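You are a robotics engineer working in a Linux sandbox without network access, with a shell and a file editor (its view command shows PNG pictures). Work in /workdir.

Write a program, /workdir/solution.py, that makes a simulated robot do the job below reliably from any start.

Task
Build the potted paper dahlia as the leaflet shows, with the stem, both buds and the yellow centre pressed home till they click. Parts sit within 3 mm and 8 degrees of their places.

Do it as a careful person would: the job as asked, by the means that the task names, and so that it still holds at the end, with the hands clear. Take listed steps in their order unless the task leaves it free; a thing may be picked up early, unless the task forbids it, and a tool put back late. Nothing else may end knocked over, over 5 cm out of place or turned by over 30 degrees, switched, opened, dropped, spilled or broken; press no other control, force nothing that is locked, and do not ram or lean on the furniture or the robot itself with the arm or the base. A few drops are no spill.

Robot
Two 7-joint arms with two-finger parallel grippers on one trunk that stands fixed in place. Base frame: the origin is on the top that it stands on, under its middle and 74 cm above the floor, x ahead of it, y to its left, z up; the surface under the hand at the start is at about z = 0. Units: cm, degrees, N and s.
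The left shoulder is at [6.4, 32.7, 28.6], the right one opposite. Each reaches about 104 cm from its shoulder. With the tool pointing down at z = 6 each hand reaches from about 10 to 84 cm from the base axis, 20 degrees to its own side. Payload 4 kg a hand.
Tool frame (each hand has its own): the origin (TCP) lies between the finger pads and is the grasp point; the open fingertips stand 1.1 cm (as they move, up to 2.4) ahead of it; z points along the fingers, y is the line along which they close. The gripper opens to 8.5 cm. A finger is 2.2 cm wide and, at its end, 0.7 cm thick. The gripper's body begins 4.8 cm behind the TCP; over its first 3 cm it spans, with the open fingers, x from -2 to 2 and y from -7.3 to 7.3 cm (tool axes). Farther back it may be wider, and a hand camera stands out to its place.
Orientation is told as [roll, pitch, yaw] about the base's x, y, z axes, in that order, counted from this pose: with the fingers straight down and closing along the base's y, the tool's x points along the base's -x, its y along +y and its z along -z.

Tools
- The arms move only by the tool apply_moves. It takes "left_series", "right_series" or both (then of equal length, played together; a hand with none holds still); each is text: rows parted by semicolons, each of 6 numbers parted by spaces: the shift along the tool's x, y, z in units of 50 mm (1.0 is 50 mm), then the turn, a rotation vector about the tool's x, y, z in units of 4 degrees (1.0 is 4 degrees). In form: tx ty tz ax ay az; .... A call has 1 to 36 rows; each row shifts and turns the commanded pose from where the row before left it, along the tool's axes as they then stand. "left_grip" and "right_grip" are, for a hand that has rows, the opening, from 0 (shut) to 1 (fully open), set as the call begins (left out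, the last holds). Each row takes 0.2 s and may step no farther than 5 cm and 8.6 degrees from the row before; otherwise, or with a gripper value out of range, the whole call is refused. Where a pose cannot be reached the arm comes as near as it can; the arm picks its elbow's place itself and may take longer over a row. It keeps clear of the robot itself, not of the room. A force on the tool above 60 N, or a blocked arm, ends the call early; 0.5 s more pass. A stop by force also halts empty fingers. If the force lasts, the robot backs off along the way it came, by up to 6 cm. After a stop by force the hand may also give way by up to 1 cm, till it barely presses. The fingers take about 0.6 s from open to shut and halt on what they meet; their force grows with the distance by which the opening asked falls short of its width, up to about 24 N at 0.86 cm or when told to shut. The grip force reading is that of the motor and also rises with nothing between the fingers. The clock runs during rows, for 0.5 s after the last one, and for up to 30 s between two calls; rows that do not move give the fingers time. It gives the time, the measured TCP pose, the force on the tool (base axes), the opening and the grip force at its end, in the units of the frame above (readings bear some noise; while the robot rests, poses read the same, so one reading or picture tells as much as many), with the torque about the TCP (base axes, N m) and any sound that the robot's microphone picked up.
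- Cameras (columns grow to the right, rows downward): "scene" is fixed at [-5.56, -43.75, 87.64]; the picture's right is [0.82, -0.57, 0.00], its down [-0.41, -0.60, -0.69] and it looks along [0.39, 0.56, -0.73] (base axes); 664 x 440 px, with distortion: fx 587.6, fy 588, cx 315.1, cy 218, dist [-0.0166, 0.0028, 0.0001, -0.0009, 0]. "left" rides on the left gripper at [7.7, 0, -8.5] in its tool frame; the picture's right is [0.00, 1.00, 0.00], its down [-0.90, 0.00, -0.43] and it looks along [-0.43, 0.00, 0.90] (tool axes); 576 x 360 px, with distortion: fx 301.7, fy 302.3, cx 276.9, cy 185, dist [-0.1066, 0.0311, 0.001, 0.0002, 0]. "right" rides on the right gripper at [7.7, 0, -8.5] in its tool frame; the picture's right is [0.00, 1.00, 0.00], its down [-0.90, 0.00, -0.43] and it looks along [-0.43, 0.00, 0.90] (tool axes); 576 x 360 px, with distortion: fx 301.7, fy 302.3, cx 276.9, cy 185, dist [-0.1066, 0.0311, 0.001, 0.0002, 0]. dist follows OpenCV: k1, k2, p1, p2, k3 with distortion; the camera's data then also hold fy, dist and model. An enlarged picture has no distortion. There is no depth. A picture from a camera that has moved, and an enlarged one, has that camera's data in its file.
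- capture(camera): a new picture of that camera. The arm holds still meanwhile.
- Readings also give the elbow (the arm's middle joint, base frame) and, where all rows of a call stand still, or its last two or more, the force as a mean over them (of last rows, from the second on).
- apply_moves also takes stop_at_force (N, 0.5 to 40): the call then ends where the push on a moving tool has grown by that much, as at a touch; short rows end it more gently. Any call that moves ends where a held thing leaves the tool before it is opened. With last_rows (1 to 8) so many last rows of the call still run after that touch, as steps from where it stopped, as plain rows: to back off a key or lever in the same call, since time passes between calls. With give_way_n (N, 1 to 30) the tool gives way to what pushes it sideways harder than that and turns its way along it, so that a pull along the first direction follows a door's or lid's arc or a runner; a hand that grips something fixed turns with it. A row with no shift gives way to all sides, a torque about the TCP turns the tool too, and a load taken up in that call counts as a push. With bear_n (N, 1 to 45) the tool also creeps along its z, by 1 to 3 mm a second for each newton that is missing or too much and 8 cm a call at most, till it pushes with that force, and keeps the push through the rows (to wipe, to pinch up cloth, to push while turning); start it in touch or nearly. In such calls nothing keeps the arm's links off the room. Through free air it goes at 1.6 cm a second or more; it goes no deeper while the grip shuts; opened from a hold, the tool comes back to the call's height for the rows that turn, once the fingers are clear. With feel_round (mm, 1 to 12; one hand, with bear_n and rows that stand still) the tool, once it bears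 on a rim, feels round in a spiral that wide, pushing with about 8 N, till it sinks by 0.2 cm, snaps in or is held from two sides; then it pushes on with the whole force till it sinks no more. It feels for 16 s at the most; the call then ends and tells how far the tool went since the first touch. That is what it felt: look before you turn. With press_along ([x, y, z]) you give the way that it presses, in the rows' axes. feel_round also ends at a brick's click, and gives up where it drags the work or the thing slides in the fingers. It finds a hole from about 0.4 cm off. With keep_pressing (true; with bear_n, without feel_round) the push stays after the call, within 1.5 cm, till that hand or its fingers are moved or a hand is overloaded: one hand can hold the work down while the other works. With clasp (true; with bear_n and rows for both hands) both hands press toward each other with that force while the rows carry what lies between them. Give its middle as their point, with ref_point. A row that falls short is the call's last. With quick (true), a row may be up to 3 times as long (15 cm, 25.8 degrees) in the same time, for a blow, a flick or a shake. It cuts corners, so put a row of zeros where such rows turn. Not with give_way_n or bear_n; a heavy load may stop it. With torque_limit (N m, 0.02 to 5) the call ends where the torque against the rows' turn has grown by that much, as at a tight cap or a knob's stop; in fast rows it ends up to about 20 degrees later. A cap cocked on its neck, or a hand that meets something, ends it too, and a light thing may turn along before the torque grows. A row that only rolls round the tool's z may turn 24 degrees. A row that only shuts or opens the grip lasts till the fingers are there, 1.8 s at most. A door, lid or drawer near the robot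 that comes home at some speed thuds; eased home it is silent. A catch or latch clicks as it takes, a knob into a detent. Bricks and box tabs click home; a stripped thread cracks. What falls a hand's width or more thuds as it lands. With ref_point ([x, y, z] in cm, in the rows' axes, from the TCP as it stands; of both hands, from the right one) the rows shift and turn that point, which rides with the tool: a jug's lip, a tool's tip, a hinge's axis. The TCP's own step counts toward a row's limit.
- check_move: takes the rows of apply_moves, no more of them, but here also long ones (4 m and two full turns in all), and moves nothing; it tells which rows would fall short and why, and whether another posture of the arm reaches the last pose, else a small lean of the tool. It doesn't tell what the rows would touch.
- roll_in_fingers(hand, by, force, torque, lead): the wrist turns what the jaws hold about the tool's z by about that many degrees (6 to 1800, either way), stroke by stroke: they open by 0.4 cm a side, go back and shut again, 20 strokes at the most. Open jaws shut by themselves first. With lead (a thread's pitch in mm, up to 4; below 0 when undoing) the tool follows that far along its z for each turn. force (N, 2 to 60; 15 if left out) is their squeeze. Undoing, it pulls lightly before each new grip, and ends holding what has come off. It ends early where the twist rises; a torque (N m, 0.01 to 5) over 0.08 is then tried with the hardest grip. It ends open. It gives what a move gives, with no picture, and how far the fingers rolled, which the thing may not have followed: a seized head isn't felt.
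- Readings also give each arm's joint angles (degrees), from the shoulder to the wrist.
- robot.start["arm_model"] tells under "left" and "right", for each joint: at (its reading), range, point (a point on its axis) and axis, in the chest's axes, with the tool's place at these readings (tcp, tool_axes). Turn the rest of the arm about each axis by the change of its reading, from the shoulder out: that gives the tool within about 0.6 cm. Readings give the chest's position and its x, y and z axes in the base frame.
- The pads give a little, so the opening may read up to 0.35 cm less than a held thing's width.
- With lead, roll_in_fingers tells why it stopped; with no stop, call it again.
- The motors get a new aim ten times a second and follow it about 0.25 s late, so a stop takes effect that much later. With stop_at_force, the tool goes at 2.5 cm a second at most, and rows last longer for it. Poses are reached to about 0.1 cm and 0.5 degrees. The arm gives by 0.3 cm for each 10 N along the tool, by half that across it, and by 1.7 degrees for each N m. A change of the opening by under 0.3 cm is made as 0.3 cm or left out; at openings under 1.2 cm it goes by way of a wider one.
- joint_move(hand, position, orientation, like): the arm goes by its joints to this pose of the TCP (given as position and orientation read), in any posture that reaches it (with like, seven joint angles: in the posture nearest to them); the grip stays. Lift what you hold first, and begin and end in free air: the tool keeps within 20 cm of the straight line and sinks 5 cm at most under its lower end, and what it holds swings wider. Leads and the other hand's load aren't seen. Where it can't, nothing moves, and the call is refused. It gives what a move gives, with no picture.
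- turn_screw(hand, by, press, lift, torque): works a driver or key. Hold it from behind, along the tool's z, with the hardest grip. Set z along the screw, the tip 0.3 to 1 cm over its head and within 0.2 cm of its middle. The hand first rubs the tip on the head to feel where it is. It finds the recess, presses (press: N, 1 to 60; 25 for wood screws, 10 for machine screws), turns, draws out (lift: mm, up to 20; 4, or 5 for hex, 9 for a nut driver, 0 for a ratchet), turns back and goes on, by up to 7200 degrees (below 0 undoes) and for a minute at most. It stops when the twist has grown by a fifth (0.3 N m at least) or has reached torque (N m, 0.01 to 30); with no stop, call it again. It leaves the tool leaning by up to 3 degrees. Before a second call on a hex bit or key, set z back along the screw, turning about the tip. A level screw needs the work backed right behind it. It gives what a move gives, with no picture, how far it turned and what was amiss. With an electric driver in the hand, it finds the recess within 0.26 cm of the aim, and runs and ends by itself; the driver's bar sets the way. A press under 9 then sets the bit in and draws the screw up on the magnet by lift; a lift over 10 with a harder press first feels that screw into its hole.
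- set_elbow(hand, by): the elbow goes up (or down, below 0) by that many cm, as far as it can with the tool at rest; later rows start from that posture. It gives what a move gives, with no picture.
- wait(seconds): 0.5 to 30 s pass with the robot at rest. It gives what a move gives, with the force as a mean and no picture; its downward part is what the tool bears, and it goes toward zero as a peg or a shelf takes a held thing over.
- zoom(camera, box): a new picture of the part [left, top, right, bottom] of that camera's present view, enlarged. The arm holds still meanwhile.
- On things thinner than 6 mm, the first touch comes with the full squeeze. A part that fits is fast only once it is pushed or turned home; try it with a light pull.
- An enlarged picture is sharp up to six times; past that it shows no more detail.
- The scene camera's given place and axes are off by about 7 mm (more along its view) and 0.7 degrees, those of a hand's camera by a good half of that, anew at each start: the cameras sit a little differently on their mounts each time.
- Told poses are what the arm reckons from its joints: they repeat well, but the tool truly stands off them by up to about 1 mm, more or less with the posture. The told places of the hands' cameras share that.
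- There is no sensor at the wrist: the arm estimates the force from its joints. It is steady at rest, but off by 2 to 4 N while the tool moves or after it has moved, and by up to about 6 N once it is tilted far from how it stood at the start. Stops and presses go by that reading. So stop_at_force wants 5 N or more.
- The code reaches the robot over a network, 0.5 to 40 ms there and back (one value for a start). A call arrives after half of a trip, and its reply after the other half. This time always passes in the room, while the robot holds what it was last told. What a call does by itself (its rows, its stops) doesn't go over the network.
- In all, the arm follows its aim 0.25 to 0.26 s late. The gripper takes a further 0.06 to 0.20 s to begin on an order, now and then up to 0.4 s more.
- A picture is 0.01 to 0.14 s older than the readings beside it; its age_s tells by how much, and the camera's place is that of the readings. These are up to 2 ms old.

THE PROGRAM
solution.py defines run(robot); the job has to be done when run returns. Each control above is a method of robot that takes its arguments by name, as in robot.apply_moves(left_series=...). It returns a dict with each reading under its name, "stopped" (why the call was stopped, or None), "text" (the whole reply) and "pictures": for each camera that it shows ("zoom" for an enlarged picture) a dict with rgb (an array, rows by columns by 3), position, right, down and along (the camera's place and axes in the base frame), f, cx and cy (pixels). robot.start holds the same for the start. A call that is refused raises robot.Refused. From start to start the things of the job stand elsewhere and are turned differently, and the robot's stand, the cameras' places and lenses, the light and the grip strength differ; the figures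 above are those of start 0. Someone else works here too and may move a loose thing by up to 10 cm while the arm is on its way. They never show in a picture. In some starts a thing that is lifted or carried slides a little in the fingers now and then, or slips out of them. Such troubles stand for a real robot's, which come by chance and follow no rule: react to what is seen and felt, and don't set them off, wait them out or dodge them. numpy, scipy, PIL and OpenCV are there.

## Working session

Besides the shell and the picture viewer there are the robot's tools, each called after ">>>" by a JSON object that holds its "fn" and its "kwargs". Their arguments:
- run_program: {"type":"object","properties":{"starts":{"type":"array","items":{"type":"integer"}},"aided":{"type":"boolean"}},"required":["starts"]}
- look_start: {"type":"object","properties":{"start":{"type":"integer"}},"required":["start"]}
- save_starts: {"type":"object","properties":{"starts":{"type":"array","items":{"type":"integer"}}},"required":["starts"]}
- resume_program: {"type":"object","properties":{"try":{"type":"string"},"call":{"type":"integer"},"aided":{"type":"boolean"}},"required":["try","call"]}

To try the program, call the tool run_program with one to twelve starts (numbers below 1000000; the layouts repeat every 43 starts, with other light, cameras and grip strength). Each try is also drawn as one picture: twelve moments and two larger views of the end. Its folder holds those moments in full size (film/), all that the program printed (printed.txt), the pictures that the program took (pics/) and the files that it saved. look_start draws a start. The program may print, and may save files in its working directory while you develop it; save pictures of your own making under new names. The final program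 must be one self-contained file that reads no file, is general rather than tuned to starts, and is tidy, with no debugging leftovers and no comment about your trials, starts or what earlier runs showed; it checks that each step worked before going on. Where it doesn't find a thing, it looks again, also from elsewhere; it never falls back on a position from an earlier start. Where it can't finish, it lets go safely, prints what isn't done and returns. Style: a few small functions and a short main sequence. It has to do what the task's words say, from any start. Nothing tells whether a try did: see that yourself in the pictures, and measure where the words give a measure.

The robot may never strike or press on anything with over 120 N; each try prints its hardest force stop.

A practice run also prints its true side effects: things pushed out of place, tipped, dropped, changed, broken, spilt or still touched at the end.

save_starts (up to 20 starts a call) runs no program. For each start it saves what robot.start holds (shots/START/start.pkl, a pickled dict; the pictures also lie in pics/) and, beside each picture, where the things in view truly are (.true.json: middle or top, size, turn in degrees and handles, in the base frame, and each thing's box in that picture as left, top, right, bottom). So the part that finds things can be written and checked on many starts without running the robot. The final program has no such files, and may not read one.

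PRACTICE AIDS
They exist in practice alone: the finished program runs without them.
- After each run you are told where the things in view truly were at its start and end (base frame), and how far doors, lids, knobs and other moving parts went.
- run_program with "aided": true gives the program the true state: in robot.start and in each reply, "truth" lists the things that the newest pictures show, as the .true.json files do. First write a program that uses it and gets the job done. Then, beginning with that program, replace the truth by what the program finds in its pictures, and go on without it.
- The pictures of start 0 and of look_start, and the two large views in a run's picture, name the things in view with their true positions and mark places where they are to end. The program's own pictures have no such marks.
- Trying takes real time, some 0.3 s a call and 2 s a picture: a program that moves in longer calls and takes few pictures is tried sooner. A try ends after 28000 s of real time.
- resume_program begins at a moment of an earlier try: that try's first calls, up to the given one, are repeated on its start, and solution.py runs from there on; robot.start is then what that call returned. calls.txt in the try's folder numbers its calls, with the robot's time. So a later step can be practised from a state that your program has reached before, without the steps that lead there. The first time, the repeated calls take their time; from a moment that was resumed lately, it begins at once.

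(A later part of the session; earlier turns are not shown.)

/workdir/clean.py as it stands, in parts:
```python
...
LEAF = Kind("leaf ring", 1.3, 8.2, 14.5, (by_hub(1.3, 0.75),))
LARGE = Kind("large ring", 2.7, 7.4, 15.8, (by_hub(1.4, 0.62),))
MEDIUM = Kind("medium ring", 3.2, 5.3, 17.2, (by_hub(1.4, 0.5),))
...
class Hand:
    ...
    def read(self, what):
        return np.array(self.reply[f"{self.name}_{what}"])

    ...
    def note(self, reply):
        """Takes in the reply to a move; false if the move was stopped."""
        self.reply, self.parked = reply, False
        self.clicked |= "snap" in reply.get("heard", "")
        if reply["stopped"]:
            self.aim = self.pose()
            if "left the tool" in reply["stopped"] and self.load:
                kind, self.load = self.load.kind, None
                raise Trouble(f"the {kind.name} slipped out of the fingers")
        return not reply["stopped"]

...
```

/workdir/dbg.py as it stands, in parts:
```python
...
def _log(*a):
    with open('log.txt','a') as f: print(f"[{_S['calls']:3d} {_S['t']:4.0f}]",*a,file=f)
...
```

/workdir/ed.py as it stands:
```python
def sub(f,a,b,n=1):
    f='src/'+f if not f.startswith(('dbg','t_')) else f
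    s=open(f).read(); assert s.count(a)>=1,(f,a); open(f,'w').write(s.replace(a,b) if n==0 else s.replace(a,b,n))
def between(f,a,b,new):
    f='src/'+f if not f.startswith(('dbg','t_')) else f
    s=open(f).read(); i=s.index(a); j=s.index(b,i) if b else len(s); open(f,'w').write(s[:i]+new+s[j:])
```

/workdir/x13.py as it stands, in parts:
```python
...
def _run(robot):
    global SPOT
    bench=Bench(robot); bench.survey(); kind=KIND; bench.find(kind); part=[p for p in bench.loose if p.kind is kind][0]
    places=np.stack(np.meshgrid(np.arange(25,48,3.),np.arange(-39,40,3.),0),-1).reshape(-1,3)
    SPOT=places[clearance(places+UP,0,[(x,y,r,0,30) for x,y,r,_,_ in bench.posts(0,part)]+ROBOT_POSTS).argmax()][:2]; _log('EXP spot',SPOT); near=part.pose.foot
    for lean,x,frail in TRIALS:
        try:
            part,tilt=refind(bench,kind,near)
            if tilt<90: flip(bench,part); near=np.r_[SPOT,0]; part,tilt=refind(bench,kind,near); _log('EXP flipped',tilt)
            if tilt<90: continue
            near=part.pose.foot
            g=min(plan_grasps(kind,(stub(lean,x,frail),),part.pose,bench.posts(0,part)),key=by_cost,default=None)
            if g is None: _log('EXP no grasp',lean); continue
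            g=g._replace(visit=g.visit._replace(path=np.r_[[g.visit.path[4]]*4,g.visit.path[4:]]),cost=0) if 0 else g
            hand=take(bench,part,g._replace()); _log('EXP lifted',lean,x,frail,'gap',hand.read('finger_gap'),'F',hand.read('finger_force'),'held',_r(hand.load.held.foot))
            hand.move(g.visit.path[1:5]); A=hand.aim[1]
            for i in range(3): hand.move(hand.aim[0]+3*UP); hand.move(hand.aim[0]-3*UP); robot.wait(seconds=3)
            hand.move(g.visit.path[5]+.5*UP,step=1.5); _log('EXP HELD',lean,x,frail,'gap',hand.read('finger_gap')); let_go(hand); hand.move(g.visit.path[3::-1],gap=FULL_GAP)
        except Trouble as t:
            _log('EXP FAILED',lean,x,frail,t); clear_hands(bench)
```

```bash
cd /workdir && for s in 0 2 5 7; do echo == $s; grep -E "EXP|Error|TAKE.*lean -?1[0-9][0-9]|PUT DOWN" runs/057_start$s/log.txt | sed -E "s/  */ /g; s/mid.*tilt ([0-9]+) az.*tilt ([0-9]+).*/tilt \1 true \2/; s/^\[ ?([0-9]+) [0-9]+\]/\1/; s/ ring//; s/width 1.8//;s/ out of the fingers//" | cut -c1-70 | paste -sd'|' | sed 's/|\([0-9]* EXP [a-z]* attempt 0\)/\n\1/g'; done
```

```text
== 0
115 EXP medium attempt 0 tilt 1 true 0
178 EXP medium attempt 0 tilt 180 true 180|178 TAKE medium 1 cost 5.1  lean -156 (27.3 -28.9 5.0)|193 PUT DOWN medium (44.6 38.8 6.1)|242 EXP medium attempt 1 tilt 2 true 0
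311 EXP large attempt 0 tilt 177 true 179|311 TAKE large -1 cost 5.1  lean -156 (33.4 -34.0 4.6)|316 EXP trouble the large is no longer where it was|359 EXP large attempt 1 tilt 179 true 179|359 TAKE large -1 cost 3.5  lean -164 (30.4 -41.4 4.8)|369 EXP trouble the fingers missed the large|411 EXP large attempt 2 tilt 179 true 179|411 TAKE large -1 cost 9.6  lean -156 (30.4 -41.6 4.8)|421 EXP trouble the fingers missed the large|465 EXP large attempt 3 tilt 179 true 179|465 TAKE large -1 cost 7.5  lean -164 (30.0 -41.9 4.6)|475 EXP trouble the fingers missed the large|516 EXP large attempt 4 tilt 179 true 179|516 TAKE large -1 cost 10.0  lean 156 (29.8 -42.4 4.6)|527 EXP trouble the large slipped|574 EXP large attempt 5 tilt 179 true 179|574 TAKE large -1 cost 11.6  lean -164 (29.8 -42.0 4.7)|584 EXP trouble the fingers missed the large|626 EXP large attempt 6 tilt 178 true 179|626 TAKE large -1 cost 13.6  lean -156 (29.5 -42.6 4.6)|636 EXP trouble the fingers missed the large|683 EXP large attempt 7 tilt 178 true 179|683 TAKE large -1 cost 12.9  lean 156 (29.3 -43.0 4.5)|694 EXP trouble the large slipped|732 EXP could not flip min() iterable argument is empty
771 EXP large attempt 0 tilt 179 true 179|771 TAKE large -1 cost 17.5  lean -156 (29.5 -42.6 4.6)|781 EXP trouble the fingers missed the large|827 EXP large attempt 1 tilt 178 true 179|827 TAKE large -1 cost 15.6  lean -164 (29.3 -43.0 4.5)|837 EXP trouble the fingers missed the large|878 EXP large attempt 2 tilt 178 true 179|878 TAKE large -1 cost 18.0  lean 156 (28.9 -43.6 4.5)|889 EXP trouble the large slipped|936 EXP large attempt 3 tilt 179 true 179|936 TAKE large -1 cost 19.6  lean -164 (29.0 -43.5 4.6)|951 EXP trouble the large slipped|1008 EXP large attempt 4 tilt 179 true 179|1008 TAKE large -1 cost 22.0  lean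 -156 (31.5 -3.7 4.6)|1023 PUT DOWN large (19.8 -5.2 7.8)|1107 EXP large attempt 5 tilt 1 true 0
1159 EXP leaf attempt 0 tilt 178 true 180|1159 TAKE leaf -1 cost 20.1  lean 156 (27.7 -35.0 3.3)|1173 PUT DOWN leaf (25.5 -1.7 8.8)|1249 EXP leaf attempt 1 tilt 175 true 169|1249 TAKE leaf -1 cost 24.9  lean 156 (21.9 8.9 4.6)|1260 EXP trouble the fingers missed the leaf|1327 EXP leaf attempt 2 tilt 167 true 169|1327 TAKE leaf -1 cost 27.0  lean -156 (21.6 7.7 3.9)|1338 EXP trouble the leaf slipped|1406 EXP leaf attempt 3 tilt 167 true 169|1406 TAKE leaf -1 cost 28.0  lean -164 (21.5 7.8 4.2)|1420 EXP trouble the leaf slipped|1452 EXP leaf attempt 4 tilt 174 true 175|1452 TAKE leaf -1 cost 26.4  lean 156 (39.7 -29.3 3.7)|1462 EXP trouble the fingers missed the leaf|1488 EXP leaf attempt 5 tilt 175 true 175|1488 TAKE leaf -1 cost 27.4  lean -164 (40.3 -29.4 3.7)|1502 PUT DOWN leaf (22.5 4.3 8.8)|1580 EXP leaf attempt 6 tilt 5 true 8
1632 EXP leaf attempt 0 tilt 178 true 180|1632 TAKE leaf -1 cost 29.7  lean -156 (30.4 -35.2 3.2)|1642 EXP trouble the fingers missed the leaf|1674 EXP leaf attempt 1 tilt 178 true 180|1674 TAKE leaf -1 cost 30.7  lean 156 (30.7 -35.4 3.3)|1685 EXP trouble the leaf slipped|1714 EXP leaf attempt 2 tilt 178 true 180|1714 TAKE leaf -1 cost 33.5  lean -164 (30.3 -35.5 3.4)|1725 EXP trouble the leaf slipped|1758 EXP leaf attempt 3 tilt 177 true 180|1758 TAKE leaf -1 cost 33.1  lean -156 (30.4 -35.3 3.4)|1772 PUT DOWN leaf (22.5 4.3 8.8)|1830 EXP leaf attempt 4 tilt 166 true 168|1830 TAKE leaf -1 cost 33.9  lean 156 (17.5 13.1 4.2)|1840 EXP trouble the leaf slipped|1884 EXP leaf attempt 5 tilt 166 true 168|1884 TAKE leaf -1 cost 35.4  lean -164 (17.2 13.4 4.1)|1895 EXP trouble the leaf slipped|1934 EXP leaf attempt 6 tilt 167 true 168|1934 TAKE leaf -1 cost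 36.0  lean -156 (16.8 12.5 4.3)|1943 EXP trouble the fingers missed the leaf|1988 EXP leaf attempt 7 tilt 166 true 168|1988 TAKE leaf -1 cost 37.9  lean 156 (16.7 12.2 4.2)|1998 EXP trouble the leaf slipped
== 2
126 EXP medium attempt 0 tilt 178 true 180|126 TAKE medium 1 cost 3.4  lean -164 (31.2 -30.2 4.8)|136 EXP trouble the fingers missed the medium|186 EXP medium attempt 1 tilt 177 true 180|186 TAKE medium -1 cost 3.6  lean -164 (31.1 -30.1 4.7)|197 EXP trouble the medium slipped|245 EXP medium attempt 2 tilt 177 true 180|245 TAKE medium 1 cost 4.1  lean -156 (31.1 -30.1 4.8)|255 EXP trouble the fingers missed the medium|304 EXP medium attempt 3 tilt 178 true 180|304 TAKE medium -1 cost 4.6  lean -156 (31.4 -31.0 4.9)|314 EXP trouble the fingers missed the medium|360 EXP medium attempt 4 tilt 178 true 180|360 TAKE medium 1 cost 7.4  lean -164 (31.0 -31.0 4.9)|371 EXP trouble the fingers missed the medium|420 EXP medium attempt 5 tilt 178 true 180|420 TAKE medium -1 cost 7.5  lean -164 (30.8 -31.0 4.6)|431 EXP trouble the medium slipped|478 EXP medium attempt 6 tilt 177 true 180|478 TAKE medium 1 cost 8.1  lean -156 (30.6 -31.2 4.7)|490 EXP trouble the medium slipped|545 EXP medium attempt 7 tilt 177 true 180|545 TAKE medium -1 cost 8.2  lean 156 (31.1 -31.0 4.7)|555 EXP trouble the fingers missed the medium|600 EXP could not flip min() iterable argument is empty
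645 EXP medium attempt 0 tilt 176 true 180|645 TAKE medium -1 cost 11.2  lean -156 (30.8 -31.6 4.6)|656 EXP trouble the medium slipped|709 EXP medium attempt 1 tilt 178 true 180|709 TAKE medium -1 cost 11.6  lean -164 (30.2 -31.4 4.8)|720 EXP trouble the medium slipped|768 EXP medium attempt 2 tilt 178 true 180|768 TAKE medium 1 cost 8.3  lean 156 (30.1 -31.3 4.8)|780 EXP trouble the medium slipped|832 EXP medium attempt 3 tilt 179 true 180|832 TAKE medium -1 cost 12.5  lean 156 (29.9 -29.4 4.9)|846 PUT DOWN medium (35.4 8.8 6.1)|927 EXP medium attempt 4 tilt 1 true 0|942 EXP could not flip the large slipped
988 EXP large attempt 0 tilt 3 true 0
1059 EXP large attempt 0 tilt 179 true 179|1059 TAKE large 1 cost 10.5  lean -164 (26.7 -34.4 5.2)|1069 EXP trouble the fingers missed the large|1122 EXP large attempt 1 tilt 179 true 179|1122 TAKE large -1 cost 13.5  lean -156 (26.9 -34.4 5.1)|1133 EXP trouble the large slipped|1181 EXP large attempt 2 tilt 180 true 179|1181 TAKE large 1 cost 10.5  lean -156 (26.7 -34.5 5.2)|1191 EXP trouble the fingers missed the large|1241 EXP large attempt 3 tilt 178 true 179|1241 TAKE large -1 cost 17.3  lean -164 (26.6 -35.1 5.2)|1250 EXP trouble the fingers missed the large|1299 EXP large attempt 4 tilt 178 true 179|1299 TAKE large 1 cost 10.7  lean 156 (23.1 -42.8 6.4)|1309 EXP trouble the fingers missed the large|1360 EXP large attempt 5 tilt 179 true 179|1360 TAKE large -1 cost 17.7  lean -156 (22.8 -44.5 4.9)|1370 EXP trouble the fingers missed the large|1418 EXP large attempt 6 tilt 179 true 179|1418 TAKE large 1 cost 14.5  lean -156 (22.6 -44.5 4.9)|1435 PUT DOWN large (19.8 -24.8 7.8)|1490 EXP large attempt 7 tilt 3 true 0
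1570 EXP leaf attempt 0 tilt 177 true 180|1570 TAKE leaf -1 cost 13.5  lean 156 (30.1 35.5 3.1)|1580 EXP trouble the leaf slipped|1632 EXP leaf attempt 1 tilt 177 true 180|1632 TAKE leaf -1 cost 17.1  lean 156 (30.3 35.8 3.1)|1641 EXP trouble the fingers missed the leaf|1686 EXP leaf attempt 2 tilt 177 true 180|1686 TAKE leaf 1 cost 16.2  lean 156 (31.2 36.3 3.1)|1701 EXP trouble the leaf slipped|1747 EXP leaf attempt 3 tilt 178 true 180|1747 TAKE leaf -1 cost 19.1  lean -164 (23.2 43.2 2.9)|1761 EXP trouble the leaf slipped|1815 EXP leaf attempt 4 tilt 176 true 178|1815 TAKE leaf -1 cost 21.3  lean -156 (36.2 4.9 5.1)|1826 EXP trouble the fingers missed the leaf|1890 EXP leaf attempt 5 tilt 174 true 178|1890 TAKE leaf -1 cost 22.2  lean 156 (35.9 6.3 6.5)|1906 EXP trouble the leaf slipped|1968 EXP leaf attempt 6 tilt 171 true 173|1968 TAKE leaf -1 cost 23.5  lean -156 (48.4 1.4 4.1)|1979 EXP trouble the fingers missed the leaf|2049 EXP leaf attempt 7 tilt 173 true 176|2049 TAKE leaf -1 cost 25.0  lean 156 (48.3 2.2 3.5)|2064 PUT DOWN leaf (33.5 43.3 8.8)|2091 EXP could not flip min() iterable argument is empty
2145 EXP leaf attempt 0 tilt 179 true 180|2145 TAKE leaf 1 cost 20.0  lean 156 (41.5 49.9 3.0)|2157 EXP trouble the leaf slipped|2207 EXP leaf attempt 1 tilt 178 true 180|2207 TAKE leaf 1 cost 21.5  lean -156 (41.5 49.6 3.0)|2219 EXP trouble the leaf slipped|2276 EXP leaf attempt 2 tilt 178 true 180|2276 TAKE leaf 1 cost 20.4  lean -164 (41.1 50.1 2.9)|2291 PUT DOWN leaf (34.5 4.7 8.8)|2364 EXP leaf attempt 3 tilt 170 true 168|2364 TAKE leaf -1 cost 27.5  lean -156 (28.9 -3.5 4.2)|2378 EXP trouble the leaf slipped|2430 EXP leaf attempt 4 tilt 164 true 167|2430 TAKE leaf -1 cost 34.9  lean -164 (45.3 -13.0 4.2)|2440 EXP trouble the fingers missed the leaf|2490 EXP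 leaf attempt 5 tilt 165 true 167|2490 TAKE leaf -1 cost 37.2  lean 156 (44.9 -12.8 4.3)|2500 EXP trouble the fingers missed the leaf|2606 EXP leaf attempt 6 tilt 167 true 167|2606 TAKE leaf -1 cost 41.8  lean -164 (45.1 -13.6 4.1)|2617 EXP trouble the leaf slipped|2727 EXP leaf attempt 7 tilt 164 true 167|2727 TAKE leaf -1 cost 44.2  lean 156 (44.7 -13.2 4.7)|2738 EXP trouble the fingers missed the leaf
== 5
71 EXP medium attempt 0 tilt 178 true 180|71 TAKE medium 1 cost 8.2  lean -156 (44.3 29.2 4.9)|77 EXP trouble the medium is no longer where it was|98 EXP medium attempt 1 tilt 179 true 180|98 TAKE medium 1 cost 12.2  lean -156 (43.0 38.1 4.8)|113 PUT DOWN medium (49.2 -15.0 6.1)|141 EXP medium attempt 2 tilt 4 true 0
183 EXP medium attempt 0 tilt 179 true 180|183 TAKE medium 1 cost 16.2  lean -156 (44.8 32.2 5.0)|195 EXP trouble the medium slipped|216 EXP medium attempt 1 tilt 178 true 180|216 TAKE medium 1 cost 20.2  lean -156 (46.0 32.2 4.9)|228 EXP trouble the medium slipped|250 EXP medium attempt 2 tilt 179 true 180|250 TAKE medium 1 cost 24.2  lean -156 (46.6 32.1 4.9)|265 EXP trouble the medium slipped|284 EXP medium attempt 3 tilt 178 true 180|284 TAKE medium 1 cost 28.2  lean -156 (37.0 31.5 4.8)|295 EXP trouble the fingers missed the medium|317 EXP medium attempt 4 tilt 178 true 180|317 TAKE medium 1 cost 32.2  lean -156 (38.4 31.2 4.8)|328 EXP trouble the fingers missed the medium|349 EXP medium attempt 5 tilt 179 true 180|349 TAKE medium 1 cost 36.2  lean -156 (38.8 30.9 4.9)|360 EXP trouble the fingers missed the medium|382 EXP medium attempt 6 tilt 178 true 180|382 TAKE medium 1 cost 40.2  lean -156 (38.9 30.8 4.9)|393 EXP trouble the fingers missed the medium|414 EXP medium attempt 7 tilt 179 true 180|414 TAKE medium 1 cost 44.2  lean -156 (39.2 30.2 4.9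)|425 EXP trouble the fingers missed the medium|426 EXP could not flip the left arm can't rise
448 EXP large attempt 0 tilt 0 true 0
510 EXP large attempt 0 tilt 179 true 179|546 EXP large attempt 1 tilt 179 true 179|582 EXP large attempt 2 tilt 179 true 179|618 EXP large attempt 3 tilt 179 true 179|654 EXP large attempt 4 tilt 179 true 179|690 EXP large attempt 5 tilt 179 true 179|726 EXP large attempt 6 tilt 179 true 179|762 EXP large attempt 7 tilt 179 true 179
821 EXP leaf attempt 0 tilt 178 true 180|821 TAKE leaf -1 cost 6.4  lean -156 (46.0 -35.1 3.2)|830 EXP trouble the fingers missed the leaf|852 EXP leaf attempt 1 tilt 178 true 180|852 TAKE leaf -1 cost 8.3  lean 156 (45.8 -35.5 3.3)|868 PUT DOWN leaf (40.5 -1.7 8.8)|927 EXP leaf attempt 2 tilt 178 true 178|927 TAKE leaf 1 cost 50.4  lean -156 (31.3 -1.4 3.5)|941 EXP trouble the leaf slipped|988 EXP leaf attempt 3 tilt 178 true 180|988 TAKE leaf 1 cost 54.4  lean -156 (26.1 2.3 3.5)|1002 PUT DOWN leaf (50.9 -24.0 8.8)|1034 EXP leaf attempt 4 tilt 177 true 180|1034 TAKE leaf -1 cost 10.4  lean -156 (49.7 -25.9 3.1)|1044 EXP trouble the fingers missed the leaf|1067 EXP leaf attempt 5 tilt 177 true 180|1067 TAKE leaf -1 cost 12.3  lean 156 (50.1 -25.6 3.4)|1077 EXP trouble the fingers missed the leaf|1099 EXP leaf attempt 6 tilt 177 true 180|1099 TAKE leaf -1 cost 14.4  lean -156 (50.1 -25.6 3.2)|1109 EXP trouble the fingers missed the leaf|1132 EXP leaf attempt 7 tilt 177 true 180|1132 TAKE leaf -1 cost 16.3  lean 156 (50.2 -25.3 3.3)|1142 EXP trouble the fingers missed the leaf|1143 EXP could not flip the right arm can't rise
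1165 EXP leaf attempt 0 tilt 3 true 180
== 7
115 EXP medium attempt 0 tilt 1 true 0
182 EXP medium attempt 0 tilt 177 true 180|182 TAKE medium -1 cost 76.9  lean -164 (44.8 29.3 4.6)|199 EXP trouble the right arm is stuck: it found no way there; nothing|201 EXP trouble the medium slipped|242 EXP medium attempt 2 tilt 14 true 12
321 EXP large attempt 0 tilt 179 true 179|321 TAKE large 1 cost 3.5  lean -156 (25.0 -31.8 4.8)|332 EXP trouble the fingers missed the large|377 EXP large attempt 1 tilt 179 true 179|377 TAKE large -1 cost 98.1  lean -164 (24.6 -32.1 5.0)|387 EXP trouble the fingers missed the large|432 EXP large attempt 2 tilt 179 true 179|432 TAKE large 1 cost 7.1  lean 156 (24.7 -32.2 4.9)|444 EXP trouble the large slipped|486 EXP large attempt 3 tilt 178 true 179|486 TAKE large -1 cost 102.2  lean -164 (23.3 -32.2 4.9)|496 EXP trouble the fingers missed the large|539 EXP large attempt 4 tilt 179 true 179|539 TAKE large 1 cost 7.5  lean -156 (23.7 -32.5 4.9)|550 EXP trouble the fingers missed the large|591 EXP large attempt 5 tilt 179 true 179|591 TAKE large -1 cost 106.8  lean -164 (23.3 -32.9 4.9)|601 EXP trouble the fingers missed the large|644 EXP large attempt 6 tilt 179 true 179|644 TAKE large 1 cost 11.1  lean 156 (23.4 -32.6 5.0)|654 EXP trouble the fingers missed the large|696 EXP large attempt 7 tilt 180 true 179|696 TAKE large -1 cost 111.2  lean -164 (23.2 -33.0 4.9)|706 EXP trouble the fingers missed the large|707 EXP could not flip the right arm can't rise
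749 EXP large attempt 0 tilt 179 true 179|749 TAKE large 1 cost 11.5  lean -156 (23.5 -33.3 4.8)|760 EXP trouble the fingers missed the large|801 EXP large attempt 1 tilt 179 true 179|801 TAKE large -1 cost 114.8  lean -164 (23.1 -33.5 4.9)|812 EXP trouble the large slipped|855 EXP large attempt 2 tilt 179 true 179|855 TAKE large 1 cost 15.1  lean 156 (23.2 -33.4 4.8)|867 EXP trouble the large slipped|910 EXP large attempt 3 tilt 179 true 179|910 TAKE large -1 cost 119.0  lean -164 (22.8 -33.6 4.9)|921 EXP trouble the large slipped|964 EXP large attempt 4 tilt 180 true 179|964 TAKE large 1 cost 15.5  lean -156 (22.9 -33.4 4.9)|975 EXP trouble the fingers missed the large|1019 EXP large attempt 5 tilt 180 true 179|1019 TAKE large -1 cost 123.4  lean -164 (22.8 -33.9 5.0)|1029 EXP trouble the fingers missed the large|1072 EXP large attempt 6 tilt 180 true 179|1072 TAKE large 1 cost 19.1  lean 156 (22.9 -33.7 4.9)|1082 EXP trouble the fingers missed the large|1127 EXP large attempt 7 tilt 179 true 179|1127 TAKE large -1 cost 127.6  lean -164 (22.4 -34.0 4.9)|1138 EXP trouble the large slipped
1219 EXP leaf attempt 0 tilt 177 true 180|1219 TAKE leaf -1 cost 7.9  lean -156 (28.9 36.5 3.0)|1228 EXP trouble the fingers missed the leaf|1271 EXP leaf attempt 1 tilt 177 true 180|1271 TAKE leaf -1 cost 8.4  lean -156 (28.7 36.5 3.0)|1280 EXP trouble the fingers missed the leaf|1322 EXP leaf attempt 2 tilt 177 true 180|1322 TAKE leaf -1 cost 6.3  lean 156 (28.3 36.5 2.9)|1338 PUT DOWN leaf (27.5 43.3 8.8)|1390 EXP leaf attempt 3 tilt 178 true 180|1390 TAKE leaf 1 cost 23.9  lean -156 (35.1 49.8 2.9)|1405 EXP trouble the leaf slipped|1440 EXP leaf attempt 4 tilt 172 true 174|1440 TAKE leaf 1 cost 3.7  lean -164 (37.3 35.5 3.3)|1451 EXP trouble the fingers missed the leaf|1492 EXP leaf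 attempt 5 tilt 174 true 176|1492 TAKE leaf -1 cost 11.0  lean -156 (36.4 34.1 3.2)|1507 PUT DOWN leaf (25.5 22.3 8.8)|1509 EXP trouble the leaf slipped|1542 EXP leaf attempt 6 tilt 4 true 0
1601 EXP leaf attempt 0 tilt 177 true 180|1601 TAKE leaf -1 cost 9.5  lean 156 (45.4 34.2 3.1)|1617 PUT DOWN leaf (33.5 40.3 8.8)|1666 EXP leaf attempt 1 tilt 178 true 180|1666 TAKE leaf 1 cost 27.6  lean 156 (37.0 49.3 3.0)|1681 PUT DOWN leaf (22.5 13.7 8.8)|1722 EXP leaf attempt 2 tilt 6 true 0
```

```bash
cd /workdir && python - <<'E'
from ed import *
s=open('x13.py').read()
s=s.replace("kind=KIND;","kind=(MEDIUM,LARGE,LEAF)[int(abs(robot.start['right_position'][0])*100)%3] if KIND is None else KIND; _log('EXP kind',kind.name);")
open('x13.py','w').write(s)
E
cat clean.py dbg.py x13.py > solution.py; echo "KIND=MEDIUM; TRIALS=[(0,0,f) for f in (False,True)]*6" >> solution.py
cat > ex13.sh <<'E'
for d in runs/$1_*; do echo -n "$d: "; grep -E "EXP (HELD|FAILED|kind|flipped)|Error" $d/log.txt | sed -E 's/.*EXP //; s/ 0 0 / /; s/the .* slipped.*/slip/; s/the fingers missed.*/miss/; s/ gap.*//; s/False/hard/; s/True/soft/; s/FAILED/F/' | cut -c1-40 | paste -sd'|'; done
E
chmod +x ex13.sh
```

```text
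(no output)
```

>>> {"fn": "run_program", "kwargs": {"starts": [2,5], "aided": true}}

```text
start 2: the program ran to its end; ended at 909 s after 394 calls; force stops 0; side effects: none; picture: runs/058_start2/film.png
truly, at the start (base frame, cm): plaster-filled pot middle [16.7, 15.0, 3.8], turned 77.0 degrees; leaf ring middle [23.8, 39.9, 0.7], turned -85.0 degrees; large petal ring middle [18.3, -20.1, 1.3], turned 6.0 degrees; medium petal ring middle [31.6, 8.3, 1.6], turned -11.0 degrees; small petal ring middle [39.7, 23.3, 1.6], turned 160.0 degrees; dahlia stem middle [39.1, -18.2, 8.6], turned -78.0 degrees; dahlia bud middle [30.7, -6.5, 0.8], turned -47.0 degrees; dahlia bud middle [45.5, 5.0, 0.8], turned -49.0 degrees; drilled block middle [39.1, -18.2, 1.4], turned -78.0 degrees; leaflet middle [64.1, 9.8, 13.3], turned -83.0 degrees; ribbon reel middle [58.5, 56.5, 1.1], turned -90.0 degrees; ribbon reel middle [56.5, 63.5, 1.1], turned -90.0 degrees; ribbon reel middle [51.0, 69.0, 1.1], turned -90.0 degrees; crepe fold middle [67.0, 55.0, 1.8], turned -89.0 degrees; ribbon reel middle [58.0, 70.0, 1.1], turned -90.0 degrees; crepe fold middle [67.0, 55.0, 0.6], turned -94.0 degrees
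truly, at the end (base frame, cm): plaster-filled pot middle [16.7, 15.0, 3.8], turned 77.0 degrees; leaf ring middle [23.8, 39.9, 0.7], turned -85.0 degrees; large petal ring middle [18.1, -21.4, 1.3], turned 17.0 degrees; medium petal ring middle [31.8, -44.5, 1.6], turned -87.0 degrees; small petal ring middle [39.7, 23.3, 1.6], turned 160.0 degrees; dahlia stem middle [39.1, -18.2, 8.6], turned -78.0 degrees; dahlia bud middle [30.7, -6.5, 0.8], turned -47.0 degrees; dahlia bud middle [45.5, 5.0, 0.8], turned -49.0 degrees; drilled block middle [39.1, -18.2, 1.4], turned -78.0 degrees

start 5: the program ran to its end; ended at 662 s after 299 calls; force stops 0; side effects: dahlia medium on the floor; picture: runs/058_start5/film.png
truly, at the start (base frame, cm): plaster-filled pot middle [24.9, -17.5, 3.8], turned -10.0 degrees; leaf ring middle [32.6, -48.4, 0.7], turned -6.0 degrees; large petal ring middle [36.8, 2.7, 1.3], turned -142.0 degrees; medium petal ring middle [3.8, -46.3, 1.6], turned 112.0 degrees; small petal ring middle [17.1, -37.9, 1.6], turned 42.0 degrees; dahlia stem middle [10.2, 1.5, 8.6], turned 79.0 degrees; dahlia bud middle [11.1, -18.4, 0.8], turned 90.0 degrees; dahlia bud middle [5.2, 16.3, 0.8], turned 22.0 degrees; dahlia centre middle [1.4, -26.3, 1.0], turned -63.0 degrees
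truly, at the end (base frame, cm): plaster-filled pot middle [24.9, -17.5, 3.8], turned -10.0 degrees; leaf ring middle [32.6, -48.4, 0.7], turned -6.0 degrees; large petal ring middle [36.8, 2.7, 1.3], turned -142.0 degrees; small petal ring middle [17.1, -37.9, 1.6], turned 42.0 degrees; dahlia stem middle [10.2, 1.5, 8.6], turned 79.0 degrees; dahlia bud middle [11.1, -18.4, 0.8], turned 90.0 degrees; dahlia bud middle [5.2, 16.3, 0.8], turned 22.0 degrees; dahlia centre middle [1.4, -26.3, 1.0], turned -63.0 degrees
```

```bash
cd /workdir && ./ex13.sh 058; cat clean.py dbg.py x13.py > solution.py; echo "KIND=LARGE; TRIALS=[(0,0,f) for f in (False,True)]*6" >> solution.py
```

```text
runs/058_start2: kind medium ring|flipped 180|F hard slip|F soft slip|F hard miss|F soft miss|F hard slip|flipped 180|F soft slip|F hard slip|HELD soft|F hard miss|HELD soft|F hard slip|flipped 0
runs/058_start5: kind medium ring|F hard miss|flipped 180|F soft miss|F hard miss|HELD soft|HELD hard|F soft slip|F hard slip|F soft miss|F hard miss|F soft miss|F hard miss|F soft miss
```

>>> {"fn": "run_program", "kwargs": {"starts": [2,7], "aided": true}}

```text
start 2: the program ran to its end; ended at 785 s after 323 calls; force stops 0; side effects: none; picture: runs/059_start2/film.png
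truly, at the start (base frame, cm): plaster-filled pot middle [16.7, 15.0, 3.8], turned 77.0 degrees; leaf ring middle [23.8, 39.9, 0.7], turned -85.0 degrees; large petal ring middle [18.3, -20.1, 1.3], turned 6.0 degrees; medium petal ring middle [31.6, 8.3, 1.6], turned -11.0 degrees; small petal ring middle [39.7, 23.3, 1.6], turned 160.0 degrees; dahlia stem middle [39.1, -18.2, 8.6], turned -78.0 degrees; dahlia bud middle [30.7, -6.5, 0.8], turned -47.0 degrees; dahlia bud middle [45.5, 5.0, 0.8], turned -49.0 degrees; drilled block middle [39.1, -18.2, 1.4], turned -78.0 degrees; leaflet middle [64.1, 9.8, 13.3], turned -83.0 degrees; ribbon reel middle [58.5, 56.5, 1.1], turned -90.0 degrees; ribbon reel middle [56.5, 63.5, 1.1], turned -90.0 degrees; ribbon reel middle [51.0, 69.0, 1.1], turned -90.0 degrees; crepe fold middle [67.0, 55.0, 1.8], turned -89.0 degrees; ribbon reel middle [58.0, 70.0, 1.1], turned -90.0 degrees; crepe fold middle [67.0, 55.0, 0.6], turned -94.0 degrees
truly, at the end (base frame, cm): leaf ring middle [23.8, 39.9, 0.7], turned -85.0 degrees; large petal ring middle [28.2, -34.9, 1.3], turned 97.0 degrees; medium petal ring middle [31.6, 8.3, 1.6], turned -11.0 degrees; small petal ring middle [39.7, 23.3, 1.6], turned 160.0 degrees; dahlia bud middle [45.5, 5.0, 0.8], turned -49.0 degrees

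start 7: the program crashed; ended at 180 s after 97 calls; force stops 0; side effects: none; picture: runs/059_start7/film.png
truly, at the start (base frame, cm): plaster-filled pot middle [35.0, -1.4, 3.8], turned -63.0 degrees; leaf ring middle [24.6, 44.9, 0.7], turned -5.0 degrees; large petal ring middle [13.7, -15.1, 1.3], turned -2.0 degrees; medium petal ring middle [15.4, 16.4, 1.6], turned -166.0 degrees; small petal ring middle [37.2, 19.5, 1.6], turned 65.0 degrees; dahlia stem middle [38.8, -22.3, 8.6], turned -84.0 degrees; dahlia bud middle [48.2, -30.1, 0.8], turned 30.0 degrees; dahlia bud middle [45.6, -7.3, 0.8], turned -95.0 degrees; dahlia centre middle [21.7, 5.6, 1.0], turned 53.0 degrees; leaflet middle [66.3, 1.9, 13.3], turned -89.0 degrees; drilled block middle [38.8, -22.3, 1.4], turned -84.0 degrees
truly, at the end (base frame, cm): plaster-filled pot middle [35.0, -1.4, 3.8], turned -63.0 degrees; leaf ring middle [24.6, 44.9, 0.7], turned -5.0 degrees; large petal ring middle [24.0, -36.0, 1.3], turned 128.0 degrees; medium petal ring middle [15.4, 16.4, 1.6], turned -166.0 degrees; small petal ring middle [37.2, 19.5, 1.6], turned 65.0 degrees; dahlia stem middle [38.8, -22.3, 8.6], turned -84.0 degrees; dahlia bud middle [48.2, -30.1, 0.8], turned 30.0 degrees; dahlia bud middle [45.6, -7.3, 0.8], turned -95.0 degrees; dahlia centre middle [21.7, 5.6, 1.0], turned 53.0 degrees; drilled block middle [38.8, -22.3, 1.4], turned -84.0 degrees
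Traceback (most recent call last):
  File "solution.py", line 1371, in _run
    hand=take(bench,part,g._replace()); _log('EXP lifted',lean,x,frail,'gap',hand.read('finger_gap'),'F',hand.read('finger_force'),'held',_r(hand.load.held.foot))
  File "solution.py", line 1296, in g
    r=f(*a,**k)
  File "solution.py", line 975, in take
    raise Trouble(f"the fingers missed the {kind.name}")
<run_path>.Trouble: the fingers missed the large ring

During handling of the above exception, another exception occurred:

Traceback (most recent call last):
  File "solution.py", line 1324, in run
    try: _run(_Spy(robot))
         ~~~~^^^^^^^^^^^^^
  File "solution.py", line 1376, in _run
    _log('EXP FAILED',lean,x,frail,t); clear_hands(bench)
                                       ~~~~~~~~~~~^^^^^^^
  File "solution.py", line 1296, in g
    r=f(*a,**k)
  File "solution.py", line 1199, in clear_hands
    hand.rise()
    ~~~~~~~~~^^
  File "solution.py", line 727, in rise
    raise Trouble(f"the {self.name} arm can't rise")
<run_path>.Trouble: the left arm can't rise
```

```bash
cd /workdir && ./ex13.sh 059
```

```text
runs/059_start2: kind large ring|flipped 179|F hard miss|F soft miss|F hard miss|F soft slip|F hard miss|F soft miss|F hard miss|F soft miss|HELD hard|F soft miss|F hard miss|F soft miss
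runs/059_start7: kind large ring|flipped 179|F hard miss|F',lean,x,frail,t); clear_hands(bench)
```

```bash
cd /workdir && ./mk.sh && wc -l src/*.py clean.py solution.py && cat src/c_hand.py
```

```text
1239 clean.py
   126 src/a_model.py
   178 src/b_plan.py
   161 src/c_hand.py
   206 src/d_edges.py
   118 src/e_find.py
   137 src/f_bench.py
   313 src/g_steps.py
  1239 clean.py
  1334 solution.py
  3812 total
# ---------------------------------------------------------------- a hand and its camera

TOOL_DOWN = np.diag([-1.0, 1.0, -1.0])
FULL_GAP = 8.5
STILL = np.zeros((1, 6))
PICTURE, LENS_MIDDLE, LENS_FOCUS = np.array([576, 360]), np.array([277, 185]), 302


class Hand:
    """One arm. It keeps the pose that it was last told, since rows count from there."""

    def __init__(self, robot, side):
        self.robot, self.side, self.name = robot, side, "left" if side > 0 else "right"
        self.reply, self.parked = robot.start, False
        self.aim = self.pose()
        self.strength, self.mount, self.wood = None, CAMERA, None
        self.load, self.clicked = None, False

    def read(self, what):
        return np.array(self.reply[f"{self.name}_{what}"])

    def pose(self):
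        told = Rotation.from_euler("xyz", self.read("orientation"), degrees=True)
        return self.read("position"), told.as_matrix() @ TOOL_DOWN

    def note(self, reply):
        """Takes in the reply to a move; false if the move was stopped."""
        self.reply, self.parked = reply, False
        self.clicked |= "snap" in reply.get("heard", "")
        if reply["stopped"]:
            self.aim = self.pose()
            if "left the tool" in reply["stopped"] and self.load:
                kind, self.load = self.load.kind, None
                raise Trouble(f"the {kind.name} slipped out of the fingers")
        return not reply["stopped"]

    def play(self, rows, gap=None, **how):
        if gap is not None:
            how[f"{self.name}_grip"] = gap / FULL_GAP
        how[f"{self.name}_series"] = "; ".join(" ".join(f"{v:.5f}" for v in row) for row in rows)
        return self.note(self.robot.apply_moves(**how))

    def follow(self, path, axes, step, **how):
        """Goes straight through the places of a path while turning to `axes`; false if it was stopped."""
        position, turned = self.aim
        rows = []
        for place in np.atleast_2d(path):
            spin = Rotation.from_matrix(turned.T @ axes).as_rotvec(degrees=True)
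            count = int(max(np.linalg.norm(place - position) / step, np.linalg.norm(spin) / 6)) + 1
            for i in range(count):
                now = turned @ Rotation.from_rotvec(spin * i / count, degrees=True).as_matrix()
                rows.append(np.r_[now.T @ (place - position) / 5, spin / 4] / count)
            position, turned = place, axes
        self.aim = position, axes
        return all(self.play(rows[i:i + 36], **how) for i in range(0, len(rows), 36))

    def move(self, path, axes=None, step=3.5, **how):
        """Follows a path through free air."""
        done = self.follow(path, self.aim[1] if axes is None else axes, step, **how)
        position, axes = self.pose()
        if not done or np.linalg.norm(position - self.aim[0]) > 0.6 or min(np.diag(axes.T @ self.aim[1])) < 0.999:
            self.aim = position, axes
            raise Trouble(f"the {self.name} arm did not get where it was to go")

    def touch(self, goal, step=0.15):
        """Goes slowly to a place unless it meets something first; gives how far short of it it stands."""
        self.follow(goal, self.aim[1], step, stop_at_force=6)
        return np.linalg.norm(self.read("position") - goal)

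    def press(self, force, rows=10, **how):
        """Bears straight down and then eases off."""
        down = (self.aim[1].T @ -UP).tolist()
        self.play(STILL.repeat(rows, 0), bear_n=force, press_along=down, **how)
        self.play(STILL.repeat(6, 0), bear_n=1, press_along=down)
        self.aim = self.pose()

    def grip(self, gap):
        self.play(STILL, gap)
        return self.read("finger_gap")

    def squeeze(self, width):
        """Shuts the fingers on a thing of about this width, firmly but no harder than paper bears."""
        self.grip(width + 0.3)
        for asked in width - 8 / self.strength - np.array([0.26, 0.59]):
            gap = self.grip(asked)
            if self.read("finger_force") > 5:
                break
        return gap

    def rise(self):
        """Goes up to cruising height, or nearly."""
        position, axes = self.aim
        path = ways_down(self.side, position[None], axes[None], UP, CRUISE)[0, 3::-1]
        if position[2] < CRUISE - 1:
            self.follow(path if position[2] < CRUISE - 11 else np.r_[path[-1, :2], CRUISE], axes, 3.5)
        if np.linalg.norm(self.read("position") - self.aim[0]) > 0.6:
            self.aim = self.pose()
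        if self.aim[0][2] < CRUISE - 8:
            raise Trouble(f"the {self.name} arm can't rise")

    def travel(self, position, axes, joints=None, splits=3):
        """Goes by the joints to a pose at cruising height; in stages if the whole way is refused."""
        if joints is None:
            postures = arm_postures(self.side, position, axes, SWIVELS)[0]
            margin = np.minimum(postures - JOINT_LOW, JOINT_HIGH - postures).min(-1)
            joints = postures[(np.minimum(margin, 20) - np.abs(SWIVELS) / 10).argmax()]
        told = Rotation.from_matrix(axes @ TOOL_DOWN).as_euler("xyz", degrees=True)
        try:
            reply = self.robot.joint_move(hand=self.name, position=position.tolist(), orientation=told.tolist(),
                                          like=joints.tolist())
        except self.robot.Refused as refusal:
            if not splits:
                raise Trouble(f"the {self.name} arm is stuck: {refusal}")
            stages = (self.read("joint angles") + joints) / 2 + np.outer(np.arange(-30, 31, 3), np.eye(7)[1])
            stage = min(stages, key=lambda stage: abs(tool_at(self.side, stage)[0][2] - CRUISE - 4))
            self.travel(*tool_at(self.side, stage), stage, splits - 1)
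            return self.travel(position, axes, joints, splits - 1)
        self.aim = position, axes
        if not self.note(reply):
            raise Trouble(f"the {self.name} arm was stopped on its way")

    def approach(self, visit, gap=None):
        """Goes to 10 cm from the end of a visit."""
        self.rise()
        self.travel(visit.path[0], visit.axes, visit.joints)
        self.move(visit.path[1:4], gap=gap)

    def park(self):
        if not self.parked:
            self.rise()
            self.travel(PARK * (1, self.side, 1), turn(UP, 90 * self.side) @ TOOL_DOWN)
            self.parked = True

    def zoom(self, box):
        return self.robot.zoom(camera=self.name, box=[int(v) for v in box])["pictures"]["zoom"]

    def look(self, points=None, margin=0):
        """A view of all that the camera sees, or an enlarged one of some points and a margin round them."""
        position, axes = self.pose()
        eye, frame = position + axes @ self.mount[0], axes @ self.mount[1]
        middle = half = PICTURE / 2
        if points is not None:
            ahead = (np.atleast_2d(points) - eye) @ frame
            slopes = ahead[:, :2] / ahead[:, 2:]
            pixels = LENS_MIDDLE + LENS_FOCUS * slopes / (1 + 0.1 * (slopes ** 2).sum(1, keepdims=True))
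            reach = np.ptp(pixels, axis=0) / 2 + LENS_FOCUS * margin / ahead[:, 2].mean()
            half = half * np.clip((reach / half).max(), 1 / 6, 1)
            middle = np.clip((pixels.min(0) + pixels.max(0)) / 2, half, PICTURE - half)
        return View(self.zoom(np.r_[middle - half, middle + half]), eye, frame, self.wood)

    def calibrate(self):
        """Above the table: learns how hard the fingers shut, how the camera sits and how it shows the wood."""
        self.grip(0)
        self.strength = self.read("finger_force")
        self.grip(FULL_GAP)
        self.mount = fit_camera(View(self.zoom((80, 130, 480, 360)), *CAMERA, None))
        view = self.look()
        pixels = view.pixels(TABLE[(abs(TABLE[:, 0] - 32) < 20) & (abs(TABLE[:, 1]) < 55)])
        self.wood = np.median(view.sample(view.tints, pixels[view.shows(pixels)]), 0)
```

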